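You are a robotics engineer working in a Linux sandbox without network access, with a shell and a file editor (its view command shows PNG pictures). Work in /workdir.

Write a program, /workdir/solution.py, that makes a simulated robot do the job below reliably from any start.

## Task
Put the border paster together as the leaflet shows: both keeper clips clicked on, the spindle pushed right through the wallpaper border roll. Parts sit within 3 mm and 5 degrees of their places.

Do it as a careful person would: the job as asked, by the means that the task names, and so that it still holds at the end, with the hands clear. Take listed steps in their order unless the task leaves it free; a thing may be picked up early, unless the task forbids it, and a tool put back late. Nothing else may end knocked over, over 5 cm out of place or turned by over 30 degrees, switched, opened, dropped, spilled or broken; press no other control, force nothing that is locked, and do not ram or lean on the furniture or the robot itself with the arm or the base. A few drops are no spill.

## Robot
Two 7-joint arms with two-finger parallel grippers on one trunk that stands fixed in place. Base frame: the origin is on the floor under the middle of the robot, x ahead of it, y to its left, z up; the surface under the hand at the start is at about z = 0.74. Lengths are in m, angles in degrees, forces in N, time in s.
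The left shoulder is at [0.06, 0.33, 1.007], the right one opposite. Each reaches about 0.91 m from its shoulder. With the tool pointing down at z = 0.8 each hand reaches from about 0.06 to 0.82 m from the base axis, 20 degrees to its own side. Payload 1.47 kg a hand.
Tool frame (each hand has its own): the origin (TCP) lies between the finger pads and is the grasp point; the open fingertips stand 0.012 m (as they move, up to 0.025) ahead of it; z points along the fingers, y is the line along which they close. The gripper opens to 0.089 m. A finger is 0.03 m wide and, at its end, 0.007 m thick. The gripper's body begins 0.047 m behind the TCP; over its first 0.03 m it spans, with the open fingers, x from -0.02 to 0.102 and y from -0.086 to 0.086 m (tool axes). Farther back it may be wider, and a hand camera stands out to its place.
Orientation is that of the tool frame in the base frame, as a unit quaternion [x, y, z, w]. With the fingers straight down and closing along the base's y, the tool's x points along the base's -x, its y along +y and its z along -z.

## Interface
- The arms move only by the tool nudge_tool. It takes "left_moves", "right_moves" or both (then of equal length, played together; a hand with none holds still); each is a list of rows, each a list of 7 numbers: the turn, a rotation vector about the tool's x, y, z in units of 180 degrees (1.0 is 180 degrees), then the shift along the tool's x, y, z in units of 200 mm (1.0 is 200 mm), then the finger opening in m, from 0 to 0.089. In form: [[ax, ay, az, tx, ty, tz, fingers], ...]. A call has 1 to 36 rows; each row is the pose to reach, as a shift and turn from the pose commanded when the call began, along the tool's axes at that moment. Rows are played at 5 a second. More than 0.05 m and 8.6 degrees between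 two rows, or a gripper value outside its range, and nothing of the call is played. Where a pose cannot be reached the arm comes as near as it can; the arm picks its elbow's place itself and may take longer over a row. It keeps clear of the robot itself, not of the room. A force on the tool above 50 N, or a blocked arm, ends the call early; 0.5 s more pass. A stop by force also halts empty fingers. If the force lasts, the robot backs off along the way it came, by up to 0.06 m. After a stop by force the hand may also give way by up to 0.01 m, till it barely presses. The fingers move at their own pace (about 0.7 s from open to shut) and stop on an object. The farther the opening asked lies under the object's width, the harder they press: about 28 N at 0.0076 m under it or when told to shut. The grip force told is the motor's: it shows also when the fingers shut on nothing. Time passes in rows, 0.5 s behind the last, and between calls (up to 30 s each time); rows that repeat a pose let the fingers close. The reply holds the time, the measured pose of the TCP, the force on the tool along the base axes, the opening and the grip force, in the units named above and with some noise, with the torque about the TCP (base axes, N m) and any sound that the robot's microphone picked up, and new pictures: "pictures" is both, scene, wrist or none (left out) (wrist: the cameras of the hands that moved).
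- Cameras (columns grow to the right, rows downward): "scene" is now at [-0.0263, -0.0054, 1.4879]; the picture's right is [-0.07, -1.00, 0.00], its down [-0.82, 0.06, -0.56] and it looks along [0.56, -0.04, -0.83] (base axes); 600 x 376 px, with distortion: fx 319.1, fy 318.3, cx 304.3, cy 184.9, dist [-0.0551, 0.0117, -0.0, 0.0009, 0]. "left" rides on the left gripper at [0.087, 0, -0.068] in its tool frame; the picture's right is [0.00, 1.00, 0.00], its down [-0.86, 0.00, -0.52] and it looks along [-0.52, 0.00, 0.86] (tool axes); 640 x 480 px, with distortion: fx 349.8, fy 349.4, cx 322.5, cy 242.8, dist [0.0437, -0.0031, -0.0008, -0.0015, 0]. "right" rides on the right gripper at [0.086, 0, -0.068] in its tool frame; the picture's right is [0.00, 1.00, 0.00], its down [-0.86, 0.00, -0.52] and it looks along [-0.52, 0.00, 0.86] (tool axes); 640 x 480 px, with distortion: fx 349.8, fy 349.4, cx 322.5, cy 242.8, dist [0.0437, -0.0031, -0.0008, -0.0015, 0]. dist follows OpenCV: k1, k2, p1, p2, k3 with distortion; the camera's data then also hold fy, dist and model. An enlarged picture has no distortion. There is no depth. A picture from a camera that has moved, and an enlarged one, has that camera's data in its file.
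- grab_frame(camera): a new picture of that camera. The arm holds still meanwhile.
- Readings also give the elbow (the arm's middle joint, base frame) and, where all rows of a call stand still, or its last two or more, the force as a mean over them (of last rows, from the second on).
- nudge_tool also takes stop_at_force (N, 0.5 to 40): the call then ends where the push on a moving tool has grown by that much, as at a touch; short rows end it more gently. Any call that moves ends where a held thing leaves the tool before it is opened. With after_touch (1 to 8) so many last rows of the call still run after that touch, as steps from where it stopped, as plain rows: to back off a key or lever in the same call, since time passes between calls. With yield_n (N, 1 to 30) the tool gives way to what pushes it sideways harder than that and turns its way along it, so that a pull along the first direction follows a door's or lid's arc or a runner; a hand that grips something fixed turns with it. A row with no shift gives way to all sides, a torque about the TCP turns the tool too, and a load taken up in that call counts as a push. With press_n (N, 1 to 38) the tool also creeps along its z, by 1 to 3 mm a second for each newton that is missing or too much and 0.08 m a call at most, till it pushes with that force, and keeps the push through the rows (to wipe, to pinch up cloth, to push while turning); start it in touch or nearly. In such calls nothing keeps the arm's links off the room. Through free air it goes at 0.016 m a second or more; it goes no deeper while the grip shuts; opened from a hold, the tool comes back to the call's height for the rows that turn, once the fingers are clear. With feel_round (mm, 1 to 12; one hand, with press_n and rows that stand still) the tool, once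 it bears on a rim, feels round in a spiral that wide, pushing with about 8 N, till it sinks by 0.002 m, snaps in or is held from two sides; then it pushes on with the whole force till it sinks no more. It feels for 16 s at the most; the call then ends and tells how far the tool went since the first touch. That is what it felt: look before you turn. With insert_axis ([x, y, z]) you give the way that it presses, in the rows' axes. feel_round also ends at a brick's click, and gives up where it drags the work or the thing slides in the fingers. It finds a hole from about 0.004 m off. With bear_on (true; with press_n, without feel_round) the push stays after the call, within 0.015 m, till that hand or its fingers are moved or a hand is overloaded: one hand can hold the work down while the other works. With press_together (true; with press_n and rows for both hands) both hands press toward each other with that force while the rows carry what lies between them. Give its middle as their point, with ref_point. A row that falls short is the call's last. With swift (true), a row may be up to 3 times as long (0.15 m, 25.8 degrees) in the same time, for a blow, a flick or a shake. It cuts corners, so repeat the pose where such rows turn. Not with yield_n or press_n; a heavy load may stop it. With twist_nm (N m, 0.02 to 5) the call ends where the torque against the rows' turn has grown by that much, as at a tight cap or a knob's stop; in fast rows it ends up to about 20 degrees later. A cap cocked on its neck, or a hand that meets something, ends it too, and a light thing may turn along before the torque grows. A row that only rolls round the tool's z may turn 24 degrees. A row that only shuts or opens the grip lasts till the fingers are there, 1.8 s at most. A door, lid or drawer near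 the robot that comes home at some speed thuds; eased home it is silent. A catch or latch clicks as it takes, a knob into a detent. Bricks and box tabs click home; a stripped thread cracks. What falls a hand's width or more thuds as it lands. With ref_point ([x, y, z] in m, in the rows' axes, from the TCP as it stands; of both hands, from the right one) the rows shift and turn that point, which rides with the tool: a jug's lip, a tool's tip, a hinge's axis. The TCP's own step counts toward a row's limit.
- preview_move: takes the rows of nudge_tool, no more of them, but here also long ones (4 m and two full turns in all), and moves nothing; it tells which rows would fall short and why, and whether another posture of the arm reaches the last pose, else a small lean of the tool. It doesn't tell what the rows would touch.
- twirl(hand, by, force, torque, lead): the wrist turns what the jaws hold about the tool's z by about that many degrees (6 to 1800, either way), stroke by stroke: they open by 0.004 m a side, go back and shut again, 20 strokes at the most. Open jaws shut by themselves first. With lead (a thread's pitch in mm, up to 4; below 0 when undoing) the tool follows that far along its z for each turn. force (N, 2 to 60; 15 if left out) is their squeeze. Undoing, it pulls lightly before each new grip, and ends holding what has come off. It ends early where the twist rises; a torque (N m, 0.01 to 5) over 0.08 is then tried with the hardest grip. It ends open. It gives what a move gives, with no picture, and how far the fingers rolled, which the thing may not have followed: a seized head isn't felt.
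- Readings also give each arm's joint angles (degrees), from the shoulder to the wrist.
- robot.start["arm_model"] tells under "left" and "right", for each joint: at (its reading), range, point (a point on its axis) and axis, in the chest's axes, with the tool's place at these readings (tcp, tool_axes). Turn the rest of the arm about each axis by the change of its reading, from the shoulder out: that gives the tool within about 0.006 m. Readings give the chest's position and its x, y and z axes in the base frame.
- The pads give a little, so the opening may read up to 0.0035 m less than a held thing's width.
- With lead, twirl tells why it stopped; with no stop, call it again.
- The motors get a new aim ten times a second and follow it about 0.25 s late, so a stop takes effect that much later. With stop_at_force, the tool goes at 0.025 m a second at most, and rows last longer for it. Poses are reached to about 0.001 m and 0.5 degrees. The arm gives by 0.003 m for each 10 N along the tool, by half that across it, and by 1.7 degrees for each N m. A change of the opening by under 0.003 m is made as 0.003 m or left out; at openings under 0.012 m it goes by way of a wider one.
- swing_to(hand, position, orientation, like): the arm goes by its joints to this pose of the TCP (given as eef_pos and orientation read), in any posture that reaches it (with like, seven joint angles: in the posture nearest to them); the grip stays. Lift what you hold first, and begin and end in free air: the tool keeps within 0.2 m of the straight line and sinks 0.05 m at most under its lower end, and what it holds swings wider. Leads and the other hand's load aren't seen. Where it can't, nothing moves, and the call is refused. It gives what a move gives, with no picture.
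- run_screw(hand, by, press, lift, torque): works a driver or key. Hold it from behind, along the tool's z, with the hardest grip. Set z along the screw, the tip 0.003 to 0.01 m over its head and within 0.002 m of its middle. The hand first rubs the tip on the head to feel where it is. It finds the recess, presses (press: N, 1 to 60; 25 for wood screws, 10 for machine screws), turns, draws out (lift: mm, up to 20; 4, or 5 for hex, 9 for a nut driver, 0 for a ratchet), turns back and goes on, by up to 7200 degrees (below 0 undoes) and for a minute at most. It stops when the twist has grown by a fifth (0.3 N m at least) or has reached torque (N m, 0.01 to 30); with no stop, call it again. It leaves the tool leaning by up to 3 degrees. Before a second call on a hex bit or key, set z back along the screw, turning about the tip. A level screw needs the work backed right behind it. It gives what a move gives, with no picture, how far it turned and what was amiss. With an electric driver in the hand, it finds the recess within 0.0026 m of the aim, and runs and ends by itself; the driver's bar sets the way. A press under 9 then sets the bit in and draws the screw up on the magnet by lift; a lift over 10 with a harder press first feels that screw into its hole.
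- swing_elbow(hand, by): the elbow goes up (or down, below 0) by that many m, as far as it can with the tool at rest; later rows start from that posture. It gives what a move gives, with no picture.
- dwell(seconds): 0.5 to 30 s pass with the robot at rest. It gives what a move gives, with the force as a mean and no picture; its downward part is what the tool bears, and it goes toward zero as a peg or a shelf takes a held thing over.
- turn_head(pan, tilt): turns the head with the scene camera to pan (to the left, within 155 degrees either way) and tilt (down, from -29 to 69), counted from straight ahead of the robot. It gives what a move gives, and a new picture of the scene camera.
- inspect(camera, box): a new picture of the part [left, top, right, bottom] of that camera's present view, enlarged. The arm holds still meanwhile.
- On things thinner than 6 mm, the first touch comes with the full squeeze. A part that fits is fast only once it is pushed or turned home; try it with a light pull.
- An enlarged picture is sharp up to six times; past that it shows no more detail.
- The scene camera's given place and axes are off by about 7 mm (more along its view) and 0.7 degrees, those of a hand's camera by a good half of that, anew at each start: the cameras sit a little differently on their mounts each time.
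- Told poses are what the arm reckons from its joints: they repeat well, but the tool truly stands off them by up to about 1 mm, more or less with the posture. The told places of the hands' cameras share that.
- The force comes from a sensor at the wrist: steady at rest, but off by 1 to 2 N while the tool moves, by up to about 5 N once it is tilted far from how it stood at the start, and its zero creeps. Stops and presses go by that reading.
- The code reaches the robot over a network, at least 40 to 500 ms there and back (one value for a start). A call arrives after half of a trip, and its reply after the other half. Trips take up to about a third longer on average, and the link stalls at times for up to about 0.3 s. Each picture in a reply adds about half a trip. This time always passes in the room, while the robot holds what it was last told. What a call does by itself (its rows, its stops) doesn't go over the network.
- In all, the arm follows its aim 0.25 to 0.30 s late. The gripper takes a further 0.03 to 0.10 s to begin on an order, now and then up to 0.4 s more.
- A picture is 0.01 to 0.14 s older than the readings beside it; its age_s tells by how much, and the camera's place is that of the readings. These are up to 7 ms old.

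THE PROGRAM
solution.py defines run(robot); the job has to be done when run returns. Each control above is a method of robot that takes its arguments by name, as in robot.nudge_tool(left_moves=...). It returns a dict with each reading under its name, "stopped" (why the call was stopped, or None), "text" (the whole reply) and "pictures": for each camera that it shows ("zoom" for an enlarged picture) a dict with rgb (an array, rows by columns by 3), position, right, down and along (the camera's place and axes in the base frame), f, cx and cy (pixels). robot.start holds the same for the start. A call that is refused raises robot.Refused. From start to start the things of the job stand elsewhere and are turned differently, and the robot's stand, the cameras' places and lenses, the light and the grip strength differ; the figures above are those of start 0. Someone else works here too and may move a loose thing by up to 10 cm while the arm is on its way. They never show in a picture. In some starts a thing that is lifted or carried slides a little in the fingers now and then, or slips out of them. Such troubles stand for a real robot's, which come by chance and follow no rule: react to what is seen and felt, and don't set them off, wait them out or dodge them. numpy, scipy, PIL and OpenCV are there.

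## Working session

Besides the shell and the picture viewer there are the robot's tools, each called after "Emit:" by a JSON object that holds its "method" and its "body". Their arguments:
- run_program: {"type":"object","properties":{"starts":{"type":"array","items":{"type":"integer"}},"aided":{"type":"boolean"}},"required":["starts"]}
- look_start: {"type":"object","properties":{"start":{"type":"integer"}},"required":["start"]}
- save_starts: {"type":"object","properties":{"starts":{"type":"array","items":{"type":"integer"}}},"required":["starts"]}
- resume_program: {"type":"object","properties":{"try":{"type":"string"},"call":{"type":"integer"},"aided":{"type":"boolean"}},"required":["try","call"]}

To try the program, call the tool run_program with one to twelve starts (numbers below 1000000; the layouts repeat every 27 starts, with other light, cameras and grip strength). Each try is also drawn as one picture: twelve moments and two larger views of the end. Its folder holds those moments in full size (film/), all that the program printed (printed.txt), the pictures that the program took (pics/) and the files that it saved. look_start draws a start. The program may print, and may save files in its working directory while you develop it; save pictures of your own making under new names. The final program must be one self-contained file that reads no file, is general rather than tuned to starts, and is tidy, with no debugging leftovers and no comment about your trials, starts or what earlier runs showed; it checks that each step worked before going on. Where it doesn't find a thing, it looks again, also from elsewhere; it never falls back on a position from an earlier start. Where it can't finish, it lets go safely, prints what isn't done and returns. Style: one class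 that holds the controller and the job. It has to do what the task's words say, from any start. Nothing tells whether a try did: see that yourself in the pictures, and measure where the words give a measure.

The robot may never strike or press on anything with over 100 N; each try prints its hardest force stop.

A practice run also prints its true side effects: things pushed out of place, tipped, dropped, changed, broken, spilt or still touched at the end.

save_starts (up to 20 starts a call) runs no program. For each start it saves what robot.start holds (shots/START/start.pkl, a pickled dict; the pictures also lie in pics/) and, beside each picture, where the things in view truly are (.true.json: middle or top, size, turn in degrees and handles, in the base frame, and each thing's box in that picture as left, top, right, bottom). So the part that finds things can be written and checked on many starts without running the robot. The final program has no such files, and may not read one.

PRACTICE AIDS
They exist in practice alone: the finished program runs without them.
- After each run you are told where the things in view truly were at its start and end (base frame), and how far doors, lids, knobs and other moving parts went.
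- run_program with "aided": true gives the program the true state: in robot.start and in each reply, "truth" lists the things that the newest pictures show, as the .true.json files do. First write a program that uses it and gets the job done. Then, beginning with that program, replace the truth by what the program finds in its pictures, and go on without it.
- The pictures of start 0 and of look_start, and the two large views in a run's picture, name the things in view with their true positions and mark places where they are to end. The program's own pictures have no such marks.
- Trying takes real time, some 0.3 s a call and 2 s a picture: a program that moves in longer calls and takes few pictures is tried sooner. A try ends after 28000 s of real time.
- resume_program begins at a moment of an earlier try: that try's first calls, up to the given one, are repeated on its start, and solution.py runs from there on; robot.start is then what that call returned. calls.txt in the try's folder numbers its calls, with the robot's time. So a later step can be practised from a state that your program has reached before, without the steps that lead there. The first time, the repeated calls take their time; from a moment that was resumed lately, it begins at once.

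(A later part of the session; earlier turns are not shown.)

```bash
cd /workdir; cat dev/p2_models.py dev/p4_arm.py
```

```text
# The frame's axes: x across to the spindle knob's side, y to the back, z up from the table.
WALL_X, TOWER_Y, WIPER_Y, ROD_Y, ROLL_Y = 78.0, -34.9, -82.8, 16.2, 68.0
FLOOR_Z, SLOT_Z, POST_Z, WIPER_Z, ROD_Z, HOLE_Z = 7.0, 35.1, 93.1, 45.1, 55.5, 44.0
REST_NOTCHES = (-95.0, -25.0, 35.0, 95.0)
REST_AXLE_Z = 32.0
# Thinner shafts are bright steel. Their flanks mirror the table, so they are drawn as thin as they look.
STEEL_RADIUS = 6.0


def upright(xs, front, back, foot, top, bevel_front=0.0, bevel_back=0.0):
    return bar(xs, [(front, foot), (back, foot), (back, top - bevel_back), (back - bevel_back, top),
                    (front + bevel_front, top), (front, top - bevel_front)])


def frame_model():
    xs, low, high, end = (72.05, 83.9), 65.2, 71.1, 104.8
    side = [upright(xs, -end, WIPER_Y - 3, 0, low, 0, 1.5),
            upright(xs, WIPER_Y - 3, WIPER_Y + 3, 0, WIPER_Z),
            upright(xs, WIPER_Y + 3, TOWER_Y - 27.9, 0, low, 1.5),
            upright(xs, TOWER_Y - 27.9, TOWER_Y - 12.55, 0, POST_Z, 0, 1.5),
            upright(xs, TOWER_Y - 12.55, TOWER_Y + 12.55, 0, SLOT_Z),
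            upright(xs, TOWER_Y + 12.55, TOWER_Y + 27.9, 0, POST_Z, 1.5),
            upright(xs, TOWER_Y + 27.9, ROD_Y - 4.5, 0, high, 0, 1.2),
            upright(xs, ROD_Y - 4.5, ROD_Y + 4.5, 0, ROD_Z),
            upright(xs, ROD_Y + 4.5, end, 0, high, 1.2),
            box((36.1, 47.9), (ROLL_Y - 28, ROLL_Y + 28), (FLOOR_Z, 17.3)),
            upright((ROLL_Y - 12, ROLL_Y + 12), 54.5, 58.4, FLOOR_Z, 33, 3)[:, [1, 0, 2]],
            upright((TOWER_Y - 12, TOWER_Y + 12), 66, 71.1, FLOOR_Z, 14.1, 2.7)[:, [1, 0, 2]]]
    side += mirrored([upright((36.1, 47.9), ROLL_Y + 28, ROLL_Y + 32.8, FLOOR_Z, 45.4, 2.8)], 1, ROLL_Y)
    side += mirrored([upright((30, 59.9), TOWER_Y + 28.6, TOWER_Y + 33.7, FLOOR_Z, 14.1, 2.6)], 1, TOWER_Y)
    pins = [lathe([(0, 2.5), (8.7, 2.5), (9.9, 1.5)], [(9.9, 1.5)], shift(x * MM, y * MM, POST_Z * MM) @ turn("y", -90))
            for x in (-WALL_X, WALL_X) for y in (TOWER_Y - 20.5, TOWER_Y + 20.5)]
    mouths = lathe([], [(xs[1], 6.5), (-xs[0], 6.5)], shift(0, ROLL_Y * MM, HOLE_Z * MM))
    return model(mirrored(side, 0) + [box((-xs[0], xs[0]), (-end, end), (0, FLOOR_Z))], pins + [mouths], 3.0)


def block_model(height):
    top, foot, seat = height / 2 - 0.2, 0.2 - height / 2, height / 2 - 11
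    half = [upright((-6.5, 6.5), 4.45, 11.9, foot, top, 1.3)]
    half += mirrored([upright((6.5, 9.35), 4.45, 15.85, foot, top, 1.3)], 0)
    return model(mirrored(half, 1) + [box((-9.35, 9.35), (-4.45, 4.45), (foot, seat))], step=1.0)


def trough_model():
    zs = (-16.4, 16.4)
    long_wall = np.array([(side * x, y, z) for side in (-1, 1) for x, y in ((65.2, 25.2), (62.7, 27.7)) for z in zs])
    return model(mirrored([long_wall], 1) + mirrored([box((62.6, 65.2), (-25.2, 25.2), zs)], 0)
                 + [box((-62.6, 62.6), (-25.2, 25.2), (zs[0], -14))])


def roller_model(radius):
    half = [(60, radius), (60, 9.5), (68, 5), (68, 3.1), (91, 3.1)]
    return model(lathes=[lathe(both_ends(half), both_ends([(60, radius), (68, 5), (91, 3.1)]))])


def rest_model():
    ends = [-114.8] + [y + side for y in REST_NOTCHES for side in (-4.6, 4.6)] + [114.8]
    rail = [box((73, 82.9), ys, (0, 27.8 if index % 2 else 35.7)) for index, ys in enumerate(zip(ends, ends[1:]))]
    return model(mirrored(rail, 0) + mirrored([box((-73, 73), (55.2, 74.9), (0, 5.8))], 1), step=3.0)


def clip_model():
    holes = [lathe([], [(x, 3.0) for x in (-5.8, 5.8)], shift(y=y * MM) @ turn("y", -90)) for y in (-20.5, 20.5)]
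    return model([box((-8.92, 8.92), (-27.85, 27.85), (-5.8, 5.8))], holes, 1.0)


def wiper_model():
    blade = [(-7, -9.8), (7, -9.8), (7, 1.8), (1, 9.8), (-1, 9.8), (-7, 1.8)]
    return model([bar((-70.5, 70.5), blade)] + mirrored([box((70.5, 88.7), (-2.4, 2.4), (-9.8, 1.8))], 0))


def turned_model(profile, rings, pose=np.eye(4)):
    return model(lathes=[lathe(profile, rings, pose)])


def pinch(axis, width, depth, x=0.0, y=0.0, z=0.0):
    """A way to hold a thing: the axis to close along, and how far the fingertips go past a point of it."""
    return SimpleNamespace(axis="xyz".index(axis), width=width * MM, depth=depth * MM, point=np.array([x, y, z]) * MM)


def kind(shape, colour, count=1, pinches=(), slide=0.0, lead=0.0, axle_heights=(), two_way=True):
    """A sort of thing. Those with axle heights are round about x; two-way ones may be turned end for end.

    slide is how far a grip may lie off its point, lead how far above its place a part first meets the frame.
    """
    return SimpleNamespace(shape=shape, colour=colour, count=count, pinches=pinches, slide=slide * MM,
                           lead=lead * MM, axle_heights=np.array(axle_heights) * MM, round=bool(axle_heights),
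                           twins=[turn("z", 0), turn("z", 180)][:1 + two_way])


def make_kinds():
    rod = both_ends([(69, 5.2), (71, 4), (71, 3.1), (89, 3.1)])
    spindle = [(-101, 1.5), (-96, 3.1), (78, 3.1), (78, 11), (101, 11)]
    roll_rings = both_ends([(42.6, 26.5), (47.4, 26.5), (53, 26.5), (53, 8)])
    kinds = {
        "leaflet": kind(model([apply(turn("x", -30), box((-212, 212), (0, 3), (0, 305)))], step=6.0),
                        "printed", two_way=False),
        "frame": kind(frame_model(), "green", two_way=False,
                      pinches=[pinch("x", 11.9, 8, x, 60, 64) for x in (-WALL_X, WALL_X)]),
        "rest": kind(rest_model(), "wood", two_way=False),
        "trough": kind(trough_model(), "yellow", 1, [pinch("y", 55.4, 4), pinch("z", 32.8, 4)], 30, 8),
        "paste roller": kind(roller_model(21.8), "pale", 1, [pinch("y", 43.6, 6)], 20, 14,
                             (21.8, REST_AXLE_Z)),
        "roll": kind(turned_model([(-53, 26.5), (53, 26.5)], roll_rings), "printed", 1,
                     [pinch("y", 53, 8)], 10, 8, (26.5,)),
        "press roller": kind(roller_model(12), "dark", 1, [pinch("y", 24, 8)], 20, 14, (12, REST_AXLE_Z)),
        "wiper": kind(wiper_model(), "red", 1, [pinch("y", 14, 3, z=-4), pinch("z", 19.6, 4)], 30, 20),
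        "pot": kind(turned_model([(-15, 20), (15, 20)], [(-15, 20), (15, 20)], turn("y", -90)), "yellow"),
        "spindle": kind(turned_model(spindle, [(-101, 1.5), (-96, 3.1), (78, 11), (101, 11)]), "grey", 1,
                        [pinch("y", 22, 6, x=96.5), pinch("y", 7.8, 4, x=10)], 0, 0, (7, REST_AXLE_Z), False),
        "rod": kind(turned_model(rod, both_ends([(71, 4), (89, 3.1)])), "grey", 1, [pinch("y", 13.8, 4.5)],
                    40, 16, (10, REST_AXLE_Z)),
        "clip": kind(clip_model(), "orange", 2, [pinch("x", 17.8, 3.5), pinch("z", 11.6, 5)], 8, 10),
        "blue block": kind(block_model(33.5), "blue", 2,
                           [pinch("x", 18.7, 1), pinch("y", 31.7, 4), pinch("z", 33.1, 4)], 0, 35),
        "white block": kind(block_model(24), "pale", 2,
                            [pinch("x", 18.7, 4), pinch("y", 31.7, 4), pinch("z", 23.6, 4)], 0, 59)}
    for name, sort in kinds.items():
        sort.name = name
    return kinds


def make_steps():
    """The leaflet's steps: each part's name and its place in the frame."""
    def single(name, y, z, x=0.0):
        return [(name, shift(x * MM, y * MM, z * MM))]

    def pair(name, z):
        return single(name, TOWER_Y, z, -WALL_X) + single(name, TOWER_Y, z, WALL_X)

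    return (single("trough", TOWER_Y, 24) + pair("white block", 47.7) + single("paste roller", TOWER_Y, 52)
            + pair("blue block", 76.6) + single("press roller", TOWER_Y, 85.7) + pair("clip", 100)
            + single("wiper", WIPER_Y, 55.8) + single("rod", ROD_Y, 60) + single("roll", ROLL_Y, 44)
            + single("spindle", ROLL_Y, HOLE_Z, 5.8))


# ---------------------------------------------------------------- the arm and its gripper

WIDE_OPEN = 0.089
DOWN = turn("y", 180)
CAMERA_MOUNT = shift(0.0865, 0, -0.068) @ turn("y", -31.15) @ turn("z", 90)


def tip_reach(opening):
    """How far the fingertips stand ahead of the tool's origin; they swing on 55 mm links."""
    return np.sqrt(0.055 ** 2 - (opening / 2 - 0.009) ** 2) - 0.0303


def finger_model(opening):
    y, tip = opening / 2 / MM, tip_reach(opening) / MM
    outline = ((13.2, tip - 0.85), (14.6, tip - 2.25), (14.6, tip - 38))
    pad = np.array([(side * x, face, z) for side in (-1, 1) for face in (y, y + 2) for x, z in outline])
    return model(mirrored([pad, box((-14.6, 14.6), (y + 2, y + 7.6), (tip - 39.1, tip)),
                           box((-7.5, 7.5), (y + 7.6, y + 13.3), (tip - 36, tip - 10.4))], 1), step=1.0)


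def link_model(opening):
    y, tip = opening / 2 / MM, tip_reach(opening) / MM
    outline = [(y + 2, tip - 37), (y + 18, tip - 37), (y + 44, tip - 64), (y - 2, tip - 64)]
    return model(mirrored([bar((-14, 14), outline)], 1), step=8.0)


def hand_boxes(wide, narrow):
    """Boxes (low and high corner, one side of y) round a hand that moves between two openings, with room to spare."""
    inner, outer = narrow / 2 / MM, wide / 2 / MM
    back, tip = sorted(tip_reach(np.array([wide, narrow])) / MM)
    return np.array([[(-15.8, inner, back - 40), (15.8, outer + 8.2, tip + 1.5)],
                     [(-9, inner, back - 40), (9, outer + 14.5, tip - 9)],
                     [(-17, inner, back - 52), (17, outer + 23, tip - 36)],
                     [(-17, inner - 1, back - 60), (17, outer + 33, tip - 43)],
                     [(-19, inner - 2, -110), (19, max(outer + 45, 58), tip - 53)],
                     [(-23, -1, -84), (27, 52, -44)],
                     [(-62, -1, -330), (50, 60, -78)],
                     [(71, -1, -104), (106, 18, -62)],
                     [(27, -1, -140), (100, 14, -80)]]) * MM


def room_in(boxes, points):
    """The least gap between points and boxes that lie on both sides of y."""
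    if not len(points):
        return np.inf
    points = np.c_[points[:, 0], np.abs(points[:, 1]), points[:, 2]].T[:, :, None]
    gaps = [np.maximum(boxes[:, 0, axis] - points[axis], points[axis] - boxes[:, 1, axis]) for axis in range(3)]
    return np.maximum(np.maximum(gaps[0], gaps[1]), gaps[2]).min()


def lowest(boxes, pose):
    up = pose[2, :3]
    return pose[2, 3] + (np.minimum(boxes[:, 0] * up, boxes[:, 1] * up)[:, [0, 2]].sum(axis=1)
                         - abs(up[1]) * boxes[:, 1, 1]).min()


def make_arm(description, chest):
    tool = shift(*(chest + description["tcp"]))
    tool[:3, :3] = Rotation.from_matrix(np.array(description["tool_axes"]).T).as_matrix()
    return SimpleNamespace(points=chest + description["point"], axes=unit(np.array(description["axis"])), tool=tool,
                           zero=np.array(description["at"]), limits=np.array(description["range"]))


def arm_chain(arm, joints):
    """The tool's pose at these joint angles, and the joints' points and axes."""
    pose, points, axes = np.eye(4), [], []
    for point, axis, change in zip(arm.points, arm.axes, (joints - arm.zero) * DEG):
        points.append(apply(pose, point))
        axes.append(pose[:3, :3] @ axis)
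        step = twist(np.r_[axis * change, 0, 0, 0])
        pose = pose @ at(step, point - apply(step, point))
    return pose @ arm.tool, np.array(points), np.array(axes)


def solve_joints(arm, pose, joints, fixed=()):
    """Joint angles for a tool pose, found from those given; None if there are none."""
    joints = np.array(joints, float)
    free = [index for index in range(7) if index not in fixed]
    for step in range(25):
        reached, points, axes = arm_chain(arm, joints)
        spin = cv2.Rodrigues(pose[:3, :3] @ reached[:3, :3].T)[0][:, 0]
        miss = np.r_[pose[:3, 3] - reached[:3, 3], 0.3 * spin]
        if np.linalg.norm(miss) < 0.5 * MM:
            return np.r_[joints[:6], (joints[6] + 180) % 360 - 180]
        if step == 0:
            joints[6] += spin @ axes[6] / DEG
        else:
            slopes = np.c_[np.cross(axes, reached[:3, 3] - points), 0.3 * axes][free]
            change = np.linalg.solve(slopes @ slopes.T + 1e-4 * np.eye(len(free)), slopes @ miss) / DEG
            joints[free] += change * min(1, 25 / np.abs(change).max())
    return None


def leeway(arm, joints):
    """Degrees left to the nearest joint limit or to a stretched elbow."""
    if joints is None:
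        return 0.0
    return min((joints - arm.limits[:, 0]).min(), (arm.limits[:, 1] - joints).min(), joints[3] - 20)


def posture(arm, pose, near=None):
    """Joint angles for a tool pose, or None. The elbow stays on top; near the shoulder the wrist folds under."""
    wrist = apply(pose, [0, 0, -0.24]) - arm.points[0]
    if not 0.16 < np.linalg.norm(wrist) < 0.8:
        return None
    bearing = heading(wrist) * arm.axes[0, 2]
    starts = [] if near is None else [(near, ())]
    starts.append(([bearing, 15, 0, 100, 0, 70, 0], (2,)))
    if np.linalg.norm(wrist) < 0.27:
        starts += [([bearing - side * 50, 15, side * 60, 150, side * 145, -28, 0], (4,)) for side in (1, -1)]
    for start, fixed in starts:
        joints = solve_joints(arm, pose, start, fixed)
        if leeway(arm, joints) > 7:
            return joints
    return None


def between(start, end, step):
    """Poses along the straight way from start to end, at most step apart."""
    spin = untwist(end @ inverse(start))[:3]
    way = end[:3, 3] - start[:3, 3]
    count = int(max(np.linalg.norm(way) / step, np.linalg.norm(spin) / DEG / min(8, step / MM))) + 1
    return [at(twist(np.r_[spin * share, 0, 0, 0]) @ start, start[:3, 3] + way * share)
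            for share in np.arange(1, count + 1) / count]


def raised(pose, by):
    return shift(z=by) @ pose


def camera_pose(target, bearing, slope, distance):
    """The tool pose whose camera sees the target from this distance, looking along bearing and down by slope."""
    camera = turn("z", bearing) @ turn("y", slope + 8 - 90 + 31.15) @ DOWN @ CAMERA_MOUNT
    sight = apply(turn("z", bearing) @ turn("y", slope), [distance, 0, 0])
    return at(camera, target - sight) @ inverse(CAMERA_MOUNT)


def gap_between(first, second):
    """The distance between two poses, a degree of turn counting as two millimetres."""
    error = untwist(inverse(first) @ second)
    return np.hypot(np.linalg.norm(error[3:]), np.linalg.norm(error[:3]) / DEG * 2 * MM)


def nearby(tool, cloud):
    """The cloud's points round the hand, in the tool's axes."""
    points = apply(inverse(tool), cloud)
    return points[(np.abs(points[:, 0]) < 0.14) & (np.abs(points[:, 1]) < 0.13) & (points[:, 2] < 0.06)]


def solve_mount(sightings, frame):
    """The camera's mount and the frame's pose, from views with the frame's pose in each and the fingers."""
    def unpack(values):
        return CAMERA_MOUNT @ twist(values[:6]), shift(*values[6:9]) @ turn("z", values[9] / DEG)

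    def misses(values):
        mount, pose = unpack(values)
        errors = [untwist(inverse(view.tool) @ pose @ inverse(mount @ seen)) / ([0.08 * DEG] * 3 + [0.4 * MM] * 3)
                  for view, seen in sightings]
        errors += [untwist(mount @ seen) / ([0.3 * DEG] * 3 + [0.3 * MM] * 3) for seen in fingers]
        return np.concatenate(errors + [values[:6] / ([0.5 * DEG] * 3 + [4 * MM] * 3)])

    fingers = []
    values = np.r_[np.zeros(6), frame[:3, 3], heading(frame[:, 0]) * DEG]
    values = least_squares(misses, values, x_scale=1e-3, loss="soft_l1").x
    for view, _ in sightings:
        camera = unpack(values)[0]
        close = SimpleNamespace(**{**vars(view), "pose": camera, "screens": []})
        fit = fit_edges([close], view.screens[0][0], np.eye(4), [0.1 * DEG] * 3 + [1 * MM] * 3, 1.5 * MM)
        if fit.share > 0.45:
            fingers.append(inverse(camera) @ fit.pose)
    return unpack(least_squares(misses, values, x_scale=1e-3, loss="soft_l1").x)


# ---------------------------------------------------------------- grips

PICK_GAPS = (0.024, 0.013, 0.007)
PUT_GAPS = (0.008, 0.005)
SPINDLE_RUN = 0.192


def leans(kind, pose):
    """Poses, each with a cost, that are all the same to a thing: a round one may be taken from aside."""
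    if not kind.round:
        return [(0.0, pose)]
    level = pose @ turn("x", -np.arctan2(pose[2, 1], pose[2, 2]) / DEG)
    return [(abs(lean) / 10, level @ turn("x", lean)) for lean in (0, 12, -12, 25, -25)]


def grips(kind, pose):
    """Ways to hold a thing that lies so, the best first: cost, pinch, and the thing's pose in the tool's axes."""
    found = []
    for pinch in kind.pinches:
        if abs(pose[2, pinch.axis]) > 0.4:
            continue
        closing, steepest = np.eye(3)[pinch.axis], np.argmax(np.abs(pose[2, :3]))
        inward = -np.sign(pose[2, steepest]) * np.eye(3)[steepest]
        across = np.cross(closing, inward)
        slides = kind.slide * np.array([0, 0.5, -0.5, 1, -1]) if kind.slide else [0]
        shallower = [less for less in (0, 2 * MM, 4 * MM) if not kind.round or pinch.depth - less > 2.4 * MM]
        for side, tilt, less, slide in itertools.product((1, -1), (0, 15, -15, 30, -30, 45, -45, 60), shallower, slides):
            axes = np.eye(4)
            axes[:3, :3] = np.column_stack([side * across, side * closing, inward])
            corner = 15 * MM * np.sin(tilt * DEG)
            tips = pinch.point + inward * (pinch.depth - less - abs(corner)) + across * (side * corner + slide)
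            grip = inverse(at(axes @ turn("y", tilt), tips) @ shift(z=-tip_reach(pinch.width)))
            if room_in(hand_boxes(pinch.width, pinch.width)[5:], apply(grip, kind.shape.skin)) > 0:
                lever = abs(pinch.point @ across + slide) / MM
                found.append((abs(tilt) / 13 + less / MM / 3 + min(lever / 15, 2.5), pinch, grip))
    return sorted(found, key=lambda choice: choice[0])


def drags(frame):
    """Yields ways to drag the frame, the shortest first: a pinch, and a path in the frame's own axes.

    Held by one wall the frame follows like a trailer. So it is only drawn along
    the line to the hand, and turned about a point beyond its middle.
    """
    pulls = np.arange(-3, 4) * 0.04
    choices = itertools.product(frame.pinches, pulls, range(-135, 136, 15), pulls)
    for pinch, before, degrees, after in sorted(choices, key=lambda way: abs(way[2]) / 500 + abs(way[1]) + abs(way[3])):
        if degrees or (before and not after):
            line = unit(pinch.point * [1, 1, 0])
            pivot, path = shift(*(-0.057 * line)), [np.eye(4)]
            for step, count in ((shift(*(np.sign(before) * 0.02 * line)), abs(before) / 0.02),
                                (pivot @ turn("z", np.sign(degrees) * 7.5) @ inverse(pivot), abs(degrees) / 7.5),
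                                (shift(*(np.sign(after) * 0.02 * line)), abs(after) / 0.02)):
                for _ in range(round(count)):
                    path.append(path[-1] @ step)
            yield pinch, path
```

```bash
cd /workdir; cat dev/hooks.py dev/build.sh dev/truth.py
```

```text
# ================= development hooks =================
import pickle, time, traceback
np.set_printoptions(precision=2, suppress=True, linewidth=220)
LOG = open('log.txt', 'w'); VIEWS = []; JOB = None
def log(*a):
    print(f"[{JOB.state['time']:.0f}]" if JOB else '', *a, file=LOG, flush=True)
def err6(A, B):
    e = untwist(inverse(A) @ B); return np.r_[e[3:] / MM, e[:3] / DEG].round(1).tolist()
class Spy:
    def __init__(s, robot): s.r = robot; s.start = robot.start; s.Refused = robot.Refused; s.n = 0; s.truth = robot.start.get('truth'); s.snap = True
    def __getattr__(s, name):
        def call(**k):
            try: r = getattr(s.r, name)(**k)
            except s.r.Refused as e: log('   REFUSED', name, str(e)[:200]); raise
            s.n += 1
            if r.get('truth'): s.truth = r['truth']
            h = k.get('hand') or ('left' if 'left_moves' in k else 'right')
            if r.get('stopped') and 'as much as was asked' not in r['stopped']: log(f'   #{s.n} stop', r['stopped'][:90], r[h + '_contact_force'])
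            for l in r['text'].split('\n'):
                if 'sound' in l or 'heard' in l or 'microphone' in l: log(f'   #{s.n}', l[:120])
            return r
        return call
def wrap(name, before=None, after=None):
    f = getattr(PasterJob, name)
    def g(self, *a, **k):
        if before: before(self, *a, **k)
        r = f(self, *a, **k)
        if after: after(self, r, *a, **k)
        return r
    setattr(PasterJob, name, g)
def a_look(self, v, hand, *a, **k):
    v.n = self.robot.n
    VIEWS.append(dict(n=v.n, hand=hand, pose=v.pose, tool=v.tool, doubt=v.doubt, tint=v.tint, g=self.opening(hand), table=self.table, truth=self.robot.truth, held=self.held and (self.held.name, self.held.grip.copy()), view=v,
                      before={n: (t.kind.name, t.pose.copy(), t.lost, t.place is not None) for n, t in self.things.items()}))
def note(self):
    if VIEWS: VIEWS[-1]['after'] = {n: (t.kind.name, t.pose.copy(), t.lost, t.place is not None) for n, t in self.things.items()}
wrap('look', after=a_look)
def terr(self, t):
    tr = self.robot.truth
    if not tr: return ''
    c = [T for n, T, _ in true_poses(tr if isinstance(tr, list) else tr['things']) if n == t.kind.name]
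    if not c: return '?'
    T = min(c, key=lambda T: np.linalg.norm((T - t.pose)[:3, 3])); return ((t.pose - T)[:3, 3] / MM).round().astype(int).tolist()
def b_dis(s, views, names, wanted=None, earlier=()): s.known = {n: t for n, t in s.things.items() if not t.lost}
def a_dis(s, r, views, names, wanted=None, earlier=()):
    note(s); new = [f"{n}{terr(s, t)}" for n, t in s.things.items() if not t.lost and s.known.get(n) is not t]
    un = [n for n in s.unfound() if n in names and n not in ('pot', 'leaflet')]
    if new or un: log(f'  #{s.robot.n} discover', wanted or '', 'new', *new, 'unfound', un)
wrap('discover', before=b_dis, after=a_dis)
def a_obs(s, r, v, wanted=None, earlier=()):
    b = VIEWS[-1]['before']
    moved = [f"{n}{np.linalg.norm((b[n][1] - t.pose)[:3, 3]) * 1000:.0f}" for n, t in s.things.items() if n in b and np.linalg.norm((b[n][1] - t.pose)[:3, 3]) > 0.004]
    e = terr(s, s.things[wanted]) if wanted in s.things else ''
    if moved or e == '?' or (e and max(map(abs, e)) > 1): log(f'  #{v.n} observe', wanted, e, 'moved', *moved)
wrap('observe', after=a_obs)
wrap('calibrate', after=lambda s, r, h: log('mount', h, err6(CAMERA_MOUNT, s.mounts[h]), 'table', round(s.table, 4), 'frame', s.frame.pose[:3, 3] / MM, round(heading(s.frame.pose[:, 0]), 2), terr(s, s.frame)))
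wrap('fit_part', before=lambda s, t, p: log('STEP', t.name, f'#{s.robot.n}'))
wrap('set_aside', before=lambda s, t, p: log('ASIDE', t.name, f'#{s.robot.n}', (p[:3, 3] / MM).round(), round(heading(p[:, 0]))))
wrap('choose_drag', after=lambda s, r, st: log('DRAG', f'#{s.robot.n}', r[0].point / MM, err6(np.eye(4), r[1][-1])))
wrap('drag_frame', after=lambda s, r, st: log('  dragged', s.frame.pose[:3, 3] / MM, round(heading(s.frame.pose[:, 0]), 2), terr(s, s.frame)))
wrap('search', before=lambda s, n: n in s.unfound() and log('SEARCH', n, f'#{s.robot.n}'))
def a_take(s, p, *a):
    z = p.pick.tool[:3, 2]; log(f'  took {p.hand} cost {getattr(p, "cost", 0):.1f} tilt {angle(z, np.array([0, 0, -1.])):.0f} gaps {p.pick.gap*1000:.0f}/{p.put.gap*1000 if hasattr(p, "put") else 0:.0f} g {s.opening(p.hand)*1000:.1f} F {s.state[p.hand+"_grip_force"]} q {p.pick.joints.round().astype(int).tolist()}')
wrap('take', after=a_take)
def lag(s, hand): return ((s.tool(hand) - s.aims[hand])[:3, 3] @ s.frame.pose[:3, :3] / MM).round(1).tolist()
def a_round(s, r, hand, force): log(f'   #{s.robot.n} ROUND', [l for l in s.state['text'].split('\n') if not l.startswith(('left', 'right', 'chest', 'head', 'time', 'truth'))], s.state[hand + '_contact_force'])
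wrap('feel_round', after=a_round)
def snapshot(s, steps):
    d = {k: v for k, v in vars(s).items() if k not in ('robot', 'state', 'known')}
    for t in s.things.values(): t.view.layers = {}; t.view.free = None
    if SNAP: pickle.dump((d, len(steps), [h for h in HANDS if s.mounts[h] is CAMERA_MOUNT]), open(f'state_{s.robot.n}.pkl', 'wb'))
SNAP = True
wrap('advance', before=snapshot)
def resume(job, path):
    d, n, _ = pickle.load(open(path, 'rb')); vars(job).update(d)
    job.finish(job.work([(job.kinds[name], place) for name, place in make_steps()][-n:]))
def a_feel(s, r, hand, *a, **k):
    if s.state['stopped'] or r > 0.002: log(f'   #{s.robot.n} feel', k.get('force', 6), 'stop' if s.state['stopped'] else 'ran', f'short {r * 1000:.1f}', s.state[hand + '_contact_force'])
wrap('feel_to', after=a_feel)
_fh = fit_held
def fit_held(view, kind, grip, things, *a):
    f = _fh(view, kind, grip, things, *a); e = err6(view.tool @ shift(z=0.01), f.pose @ inverse(grip) @ shift(z=0.01))
    JOB.lastheld = f"#{view.n} held {f.share:.2f}/{f.count} slid {[e[0], e[2], e[4]]}"; return f
wrap('measure_held', after=lambda s, r: note(s))
def b_mf(s, v): s.f0 = s.frame.pose.copy()
def a_mf(s, r, v):
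    note(s); h = s.held; e = err6(s.f0, s.frame.pose)
    if h: log(' ', s.lastheld, *(['frame', e] if max(map(abs, e)) > 0.6 else []), 'off', err6(s.frame.pose @ h.place, s.things[h.name].pose) if hasattr(h, 'place') else '', 'lag', lag(s, h.hand))
wrap('measure_frame', before=b_mf, after=a_mf)
_fe = fit_edges
def fit_edges(*a, **k):
    global LASTFIT
    LASTFIT = _fe(*a, **k); return LASTFIT
wrap('check_fitted', after=lambda s, r, t, v: log(f'  #{v.n} fitted {LASTFIT.share:.2f}/{LASTFIT.count}', err6(t.pose, LASTFIT.pose), 'true', terr(s, t)))
_print = print
def print(*a, **k):
    _print(*a, **k)
    if 'file' not in k: log('PRINT', *a)
def run(robot):
    global JOB
    JOB = PasterJob(Spy(robot)); t0 = time.process_time()
    try: MAIN(JOB)
    except Exception: log(traceback.format_exc()); _print('CRASH')
    log('END cpu', round(time.process_time() - t0))
    pickle.dump([{k: x for k, x in v.items() if k != 'view'} for v in VIEWS], open('views.pkl', 'wb'))
MAIN = lambda job: job.run()
def watch(s, v):
    tr = s.robot.truth
    if not tr or v.doubt != SHARP: return
    for n, T, t in true_poses(tr):
        c = [x for x in s.things.values() if x.kind.name == n]
        if len(c) == s.kinds[n].count and n != 'leaflet' and not (s.held and s.things[s.held.name].kind.name == n):
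            d = min(np.linalg.norm((x.pose - T)[:3, 3]) for x in c)
            key = (n, tuple((T[:3, 3] * 100).round()))
            if d > 0.012 and key not in SEEN: SEEN.add(key); log(f'  #{v.n} TRUTH', n, f'is {d * 1000:.0f} off, at', t['centre'], t['yaw'], t.get('tilt'))
SEEN = set()
wrap('look', after=lambda s, v, h: watch(s, v))
#!/bin/bash
# build.sh [dev [extra]]
cd /workdir/dev
cat p1_geom.py p2_models.py p3_vision.py p4_arm.py p5_find.py p6_job.py > ../solution.py
if [ "$1" = dev ]; then cat truth.py hooks.py >> ../solution.py; [ -n "$2" ] && cat "$2" >> ../solution.py; fi
python3 -m py_compile ../solution.py && wc -l ../solution.py
TRUE_NAMES={'paster frame':'frame','paste trough':'trough','white bearing block':'white block','blue bearing block':'blue block','ribbed paste roller':'paste roller','press roller':'press roller','guide rod':'rod','roll spindle':'spindle','wiper bar':'wiper','wallpaper border roll':'roll','keeper clip':'clip','roller rest':'rest','leaflet':'leaflet'}
def true_poses(things):
    out=[]
    for t in things:
        n=TRUE_NAMES.get(t['name'])
        if n is None or 'yaw' not in t: continue
        T=shift(*t['centre'])@turn('z',t['yaw'])
        if n in('frame','rest','leaflet'): T[2,3]=0.74
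        if n=='leaflet': T=T@shift(y=-0.0955)
        out.append((n,T,t))
    return out
```

```bash
cd /workdir; dev/build.sh dev; sed -n 288,299p dev/p6_job.py; cat dev/p5_find.py
```

```text
1916 ../solution.py
                    thing.lost = True
                    self.refuted.append((thing.kind, thing.pose))
        self.discover([view], self.roster, wanted, earlier)

    def search(self, name):
        """Looks for a thing where it was last seen, then all over the table. Returns whether it is found."""
        middle = self.frame.pose[:2, 3] if "frame" in self.things else np.array([0.5, 0.0])
        spots = [middle + aside for aside in itertools.product((-0.14, 0.1), (-0.48, -0.24, 0, 0.2, 0.4))]
        looks = [(spot, *side) for side in ((180, 75), (80, 60), (-80, 60)) for spot in spots]
        if name in self.things:
            start = self.things[name].pose[:2, 3]
            near = sorted(spots, key=lambda spot: np.linalg.norm(spot - start))[:4]


# ---------------------------------------------------------------- finding things

def ramp(values, zero, one):
    return np.clip((values - zero) / (one - zero), 0, 1)


def tones_of(rgb):
    """Each pixel's lightness, redness and blueness. A camera's colour cast only adds a constant to them."""
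    logs = np.log(cv2.GaussianBlur(rgb, (0, 0), 0.7).astype(np.float32) + 6)
    return np.dstack([logs[..., 1], logs[..., 0] - logs[..., 1], logs[..., 2] - logs[..., 1]])


def table_tint(picture):
    """The redness and blueness of the brown table, the warmest large area in a picture."""
    tones = tones_of(np.ascontiguousarray(picture["rgb"])).reshape(-1, 3)
    tints = tones[tones[:, 0] > np.median(tones[:, 0]) - 0.8, 1:]
    warmth = tints[:, 0] - tints[:, 1]
    tint = np.median(tints[warmth >= np.percentile(warmth, 80)], axis=0)
    for _ in range(5):
        misses = np.abs(tints - tint).max(axis=1)
        tint = np.median(tints[misses < misses.min() + 0.08], axis=0)
    return tint


def colour_map(view, colour):
    """How surely each pixel has a colour. Hues and lightness are taken relative to the table's."""
    if "colours" not in view.layers:
        tones = tones_of(view.rgb)
        brown = np.abs(tones[..., 1:] - view.tint).max(axis=2) < 0.09
        table = np.median(tones[brown], axis=0) if brown.mean() > 0.03 else (np.median(tones[..., 0]), *view.tint)
        light, red, blue = np.moveaxis(tones - np.float32(table), 2, 0)
        cool, lime = (blue - red) / 2, -(red + blue)
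        grey = ramp(cool, 0.08, 0.16) * ramp(np.abs(lime), 0.24, 0.14) * ramp(blue, 0.52, 0.42)
        warm, orange = ramp(blue, -0.1, -0.25), ramp(red + 0.25 * blue, -0.1, -0.04)
        sheen = ramp(light, 0.3, 0.45) * np.maximum(ramp(np.abs(lime), 0.12, 0.06) * ramp(cool, 0.15, 0.08),
                                                    ramp(tones[..., :2].sum(axis=2), 5.45, 5.52) * ramp(blue, 0.0, -0.08))
        view.layers["colours"] = {
            "green": ramp(lime, 0.1, 0.22) * ramp(red, -0.25, -0.35) * ramp(blue, -0.25, -0.15),
            "blue": ramp(blue, 0.42, 0.52),
            "red": ramp(red, 0.15, 0.3) * ramp(blue + 0.5 * red, -0.2, -0.05),
            "orange": np.maximum(warm * orange, sheen),
            "yellow": warm * ramp(lime, 0.2, 0.35) * (1 - orange),
            "wood": ramp(lime + 0.75 * cool, 0.05, 0.09) * ramp(lime, 0.4, 0.3) * ramp(cool, 0.16, 0.1),
            "grey": grey,
            "whiteness": np.clip(light + blue + cool, -0.2, 1),
            "pale": grey * ramp(light, -0.4, -0.1),
            "dark": grey * ramp(light, 0.7, 0.4),
            "printed": np.maximum(ramp(np.hypot(red, blue), 0.09, 0.17), ramp(light, 0.5, 0.7))}
    return view.layers["colours"][colour]


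def outlines(view, shape, pose):
    """The model's convex pieces as polygons of pixels; what lies behind the camera is cut off."""
    corners, polygons = apply(pose, shape.corners), []
    depths = (corners - view.pose[:3, 3]) @ view.pose[:3, 2] - 15 * MM
    cuts = np.cumsum([len(solid) for solid in shape.solids])[:-1]
    if depths.min() > 0:
        return np.split(project(view, corners)[0], cuts)
    for solid, depth in zip(np.split(corners, cuts), np.split(depths, cuts)):
        front, back = np.nonzero((depth[:, None] > 0) & (depth <= 0))
        cut = solid[front] + (solid[back] - solid[front]) * (depth[front] / (depth[front] - depth[back]))[:, None]
        if depth.max() > 0:
            polygons.append(project(view, np.vstack([solid[depth > 0], cut]))[0])
    return polygons


def painted(polygons, size, corner=(0, 0), scale=1.0):
    mask = np.zeros(size, np.uint8)
    for polygon in polygons:
        cv2.fillConvexPoly(mask, cv2.convexHull(((polygon - corner) * scale * 8).astype(np.int32)), 1, shift=3)
    return mask


def grown(mask, by):
    return cv2.dilate(mask, cv2.getStructuringElement(cv2.MORPH_ELLIPSE, (2 * int(by) + 1,) * 2))


def mark_unexplained(views, things):
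    """Notes in each view the pixels that neither the fingers nor the known things account for."""
    for view in views:
        view.free = view.valid.copy()
        for shape, pose in view.screens:
            view.free &= grown(painted(outlines(view, shape, pose), view.free.shape), view.doubt) == 0
        for thing in things:
            margin = 1 + view.doubt // 5 + 10 * (thing.name == "leaflet")
            covered = grown(painted(outlines(view, thing.kind.shape, thing.pose), view.free.shape), margin) > 0
            view.free &= ~(covered & (colour_map(view, thing.kind.colour) > 0.3))


def screens_of(things):
    return [(thing.kind.shape, thing.pose) for thing in things]


def share_shown(view, shape, pose, things):
    """The part of a thing that lies in the picture with nothing before it."""
    points = apply(pose, shape.skin[::len(shape.skin) // 150 + 1])
    shown = in_picture(view, points)
    for other, other_pose in screens_of(things) + view.screens:
        if shown.any():
            shown[shown] = ~hidden(view.pose[:3, 3], points[shown], other, other_pose)
    return shown.mean()


def likeness(view, kind, pose):
    """How well the thing's colour fills its outline with bare table round it, and how much of it is judged."""
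    inside = painted(outlines(view, kind.shape, pose), view.free.shape)
    width = np.clip(5 * MM * view.lens[0, 0] / project(view, pose[:3, 3])[1][0], 3, 12)
    band, inside = (grown(inside, width) > grown(inside, 1)) & (view.free | ~view.valid), inside > 0
    if (inside & view.free).sum() < 30 or band.sum() < 30:
        return 0.0, 0.0
    colour = colour_map(view, kind.colour)
    around = np.maximum(0.6 * colour_map(view, "printed"), np.maximum(colour, colour_map(view, "grey")))
    judged = view.free[inside].mean() * in_picture(view, apply(pose, kind.shape.skin[::10])).mean()
    return colour[inside & view.free].mean() - around[band].mean(), judged


def resting(kind, table, any_side):
    """The ways a thing may lie, as poses over the base's origin."""
    if kind.round:
        return [shift(z=table + height) for height in kind.axle_heights]
    sides = [np.eye(4)]
    if any_side and len(kind.pinches) > 1 and kind.name != "frame":
        sides += [turn("x", 90), turn("y", 90), turn("x", 180)]
    return [raised(side, table - apply(side, kind.shape.corners)[:, 2].min()) for side in sides]


def settle(views, kind, pose, table, things, reach=5 * MM, thorough=True):
    """Fits a loose thing to pictures. One that nearly lies level on the table or the rest is taken to do so."""
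    tilt, height = 2.5 * DEG, 5 * MM
    if kind.round:
        level = at(turn("z", heading(pose[:, 0])), pose[:3, 3])
        sink = min((pose[2, 3] - table - axle for axle in kind.axle_heights), key=abs)
        is_level = abs(pose[2, 0]) < 0.05 and pose[2, 3] - sink > table + 11 * MM
    else:
        axis = np.argmax(np.abs(pose[2, :3]))
        up = pose[:3, axis] * np.sign(pose[2, axis])
        level = at(twist(np.r_[np.cross(up, [0, 0, 1]), 0, 0, 0]) @ pose, pose[:3, 3])
        sink, is_level = apply(level, kind.shape.corners)[:, 2].min() - table, up[2] > 0.998
    if is_level and abs(sink) < 5 * MM:
        slack = views[0].doubt * (1 + kind.round)
        pose, tilt, height = raised(level, -sink), 0.05 * DEG * slack, 0.25 * MM * views[0].doubt
    spread = [tilt, tilt, 8 * DEG, 8 * MM, 8 * MM, height]
    nudges = [(0, 0, 0, 4, 0, 0), (0, 0, 0, 0, 4, 0), (0, 0, 0, 10, 0, 0)] if thorough else []
    axes = at(turn("z", heading(pose[:, 0])), pose[:3, 3])
    return best_fit(views, kind.shape, pose, spread, reach, screens_of(things), nudges, axes)


def merit(views, kind, fit, least_judged=0.3):
    """How well the pictures bear out a fit; below zero they do not."""
    contrasts, judged = np.array([likeness(view, kind, fit.pose) for view in views]).T
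    if fit.count < 40 or judged.max() < least_judged:
        return -1.0
    contrast = np.average(contrasts, weights=judged)
    worth = min(contrast - 0.2, fit.share - 0.35, (contrast + fit.share) / 2 - 0.55) + 0.05 * fit.share
    return worth + 0.05 * min(judged.sum() - judged.max(), 1)


def can_lie(view, kind, pose, table, things):
    """Whether a thing seen so could lie so: borne by something, and not inside anything."""
    points = apply(pose, kind.shape.skin[::len(kind.shape.skin) // 600 + 1])
    depths = [depth_in(thing.kind.shape, apply(inverse(thing.pose), points)) for thing in things
              if np.linalg.norm((thing.pose - pose)[:3, 3]) < kind.shape.radius + thing.kind.shape.radius]
    foot, slack = points[:, 2].min() - table, (3 + 0.7 * view.doubt) * MM
    return (foot > -slack and all(np.sum(depth > 3 * MM) < 3 for depth in depths)
            and (foot < slack or any(depth.max() > -4 * MM for depth in depths)))


def best_shift(view, kind, pose, evidence, scale, window):
    """Slides the thing's outline over a window of the picture. Returns the best score and the pose there."""
    polygons = outlines(view, kind.shape, pose)
    if not polygons:
        return -1.0, pose
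    corners = np.vstack(polygons)
    corner = np.floor(np.maximum(corners.min(axis=0), -150) * scale) - 5
    size = (np.minimum(corners.max(axis=0), 790) * scale - corner + 6).astype(int)
    if size.min() < 1:
        return -1.0, pose
    inside = painted(polygons, size[::-1], corner / scale, scale)
    band = grown(inside, 3) - inside
    template = inside / max(inside.sum(), 1) - band / max(band.sum(), 1)
    margin = int(window * scale) + 1
    crop = cv2.warpAffine(evidence, np.c_[np.eye(2), margin - corner], tuple(size + 2 * margin), flags=cv2.INTER_NEAREST)
    _, score, _, spot = cv2.minMaxLoc(cv2.matchTemplate(crop, template.astype(np.float32), cv2.TM_CCORR))
    pixel = project(view, pose[:3, 3])[0] + (np.array(spot) - margin) / scale
    return score, at(pose, on_level(view, pixel, pose[2, 3])[0])


def guesses(view, kind, table, any_side):
    """Yields poses at which a thing's outline covers its colour in a picture, the likeliest first."""
    colour = colour_map(view, kind.colour)
    solid = cv2.erode(((colour > 0.5) & view.free).astype(np.uint8), np.ones((3, 3)))
    large = kind.shape.radius > 0.11
    cell = (320 if large else 160) // (1 + (view.pose[2, 3] > table + 0.6))
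    step = 10 if kind.shape.radius > 0.06 else 20
    found = []
    for top, left in itertools.product(range(0, 480, cell), range(0, 640, cell)):
        rows, columns = np.nonzero(solid[top:top + cell, left:left + cell])
        if len(rows) < 20:
            continue
        pixel = np.array([left + columns.mean(), top + rows.mean()])
        spot = on_level(view, pixel, table)[0]
        if spot[0] > 1.15 or abs(spot[1]) > 0.75:
            continue
        scale = min(1.0, np.linalg.norm(spot - view.pose[:3, 3]) / view.lens[0, 0] / ((4 if large else 2) * MM))
        evidence = cv2.resize((colour - 0.5) * view.free, None, fx=scale, fy=scale, interpolation=cv2.INTER_AREA)
        for lie in resting(kind, table, any_side):
            spot = on_level(view, pixel, lie[2, 3])[0]
            half_turn = len(kind.twins) > 1 and abs(lie[2, 2]) > 0.5
            for yaw in range(0, 180 if half_turn else 360, step):
                score, pose = best_shift(view, kind, at(turn("z", yaw) @ lie, spot), evidence, scale, 0.65 * cell)
                found.append((score, pose, evidence, scale))
    tried = []
    for score, pose, evidence, scale in sorted(found, key=lambda guess: -guess[0]):
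        if score < 0.2 or len(tried) >= (10 if any_side or kind.round else 5):
            break
        if all(np.linalg.norm((pose - other)[:3, 3]) > 0.015 or gap_between(at(pose, other[:3, 3]), other) > 0.05
               for other in tried):
            tried.append(pose)
            for spread in (step / 2, step / 4):
                score, pose = max((best_shift(view, kind, at(turn("z", yaw) @ pose, pose[:3, 3]), evidence, scale, 25)
                                   for yaw in (-spread, 0, spread)), key=lambda guess: guess[0])
            if score > 0.25:
                yield pose


def find(view, views, kind, table, things, any_side):
    """Searches a picture for a thing, and checks each guess by all the pictures. Returns the best fit or None."""
    best = None
    for pose in guesses(view, kind, table, any_side):
        fit = settle([view], kind, pose, table, things, (12 if kind.shape.radius > 0.11 else 5) * MM, False)
        if merit([view], kind, fit, 0.45) < -0.1 or in_picture(view, apply(fit.pose, kind.shape.skin[::10])).mean() < 0.8:
            continue
        witnesses = [other for other in views if other is view or share_shown(other, kind.shape, fit.pose, things) > 0.4]
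        fit = settle(witnesses, kind, fit.pose, table, things, 4 * MM)
        fit.merit, fit.view = merit(witnesses, kind, fit, 0.55), view
        if fit.merit > (best.merit if best else 0) and can_lie(view, kind, fit.pose, table, things):
            best = fit
    return best


def find_leaflet(views, frame):
    """The leaflet's pose or None. It faces the robot from behind the frame, its white foot on the brown table."""
    cell, best = 4 * MM, (0.22, None)
    foot = np.zeros((16, 114), np.uint8)
    foot[4:, 4:-4] = 1
    rim = foot - cv2.erode(foot, np.ones((7, 7)))
    template = np.float32(rim / rim.sum() - (1 - foot) / (1 - foot).sum())
    ahead, aside = np.mgrid[:110, :240] * cell
    pictures = [np.dstack([colour_map(view, "whiteness") * view.free, view.free]).astype(np.float32) for view in views]
    for yaw in np.arange(-116, -63, 1.5):
        axes = shift(*frame[:3, 3]) @ turn("z", yaw) @ shift(-0.48, 0.06)
        points = apply(axes, np.dstack([aside, ahead, 0 * ahead]).reshape(-1, 3))
        plan = sum(cv2.remap(picture, np.float32(project(view, points)[0]).reshape(110, 240, 2), None, cv2.INTER_LINEAR)
                   for view, picture in zip(views, pictures))
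        _, score, _, spot = cv2.minMaxLoc(cv2.matchTemplate(plan[..., 0] / (plan[..., 1] + 0.01), template, cv2.TM_CCORR))
        if score > best[0]:
            best = score, axes @ shift((spot[0] + 56.5) * cell, (spot[1] + 3.5) * cell)
    return best[1]


def fit_held(view, kind, grip, things):
    """Fits a held thing. The pads leave it free only to slide and to swing in their plane."""
    pose = view.tool @ grip
    axes = view.tool @ shift(z=0.01)
    spread = [0.3 * DEG, 4 * DEG, 0.3 * DEG, 4 * MM, 0.3 * MM, 2 * MM]
    nudges = [(0, 0, 0, 4, 0, 0), (0, 0, 0, 0, 0, 4), (0, 6, 0, 0, 0, 0), (0, 0, 0, 8, 0, 0), (0, 12, 0, 0, 0, 0)]
    return best_fit([view], kind.shape, pose, spread, 3 * MM, screens_of(things), nudges, axes)
```

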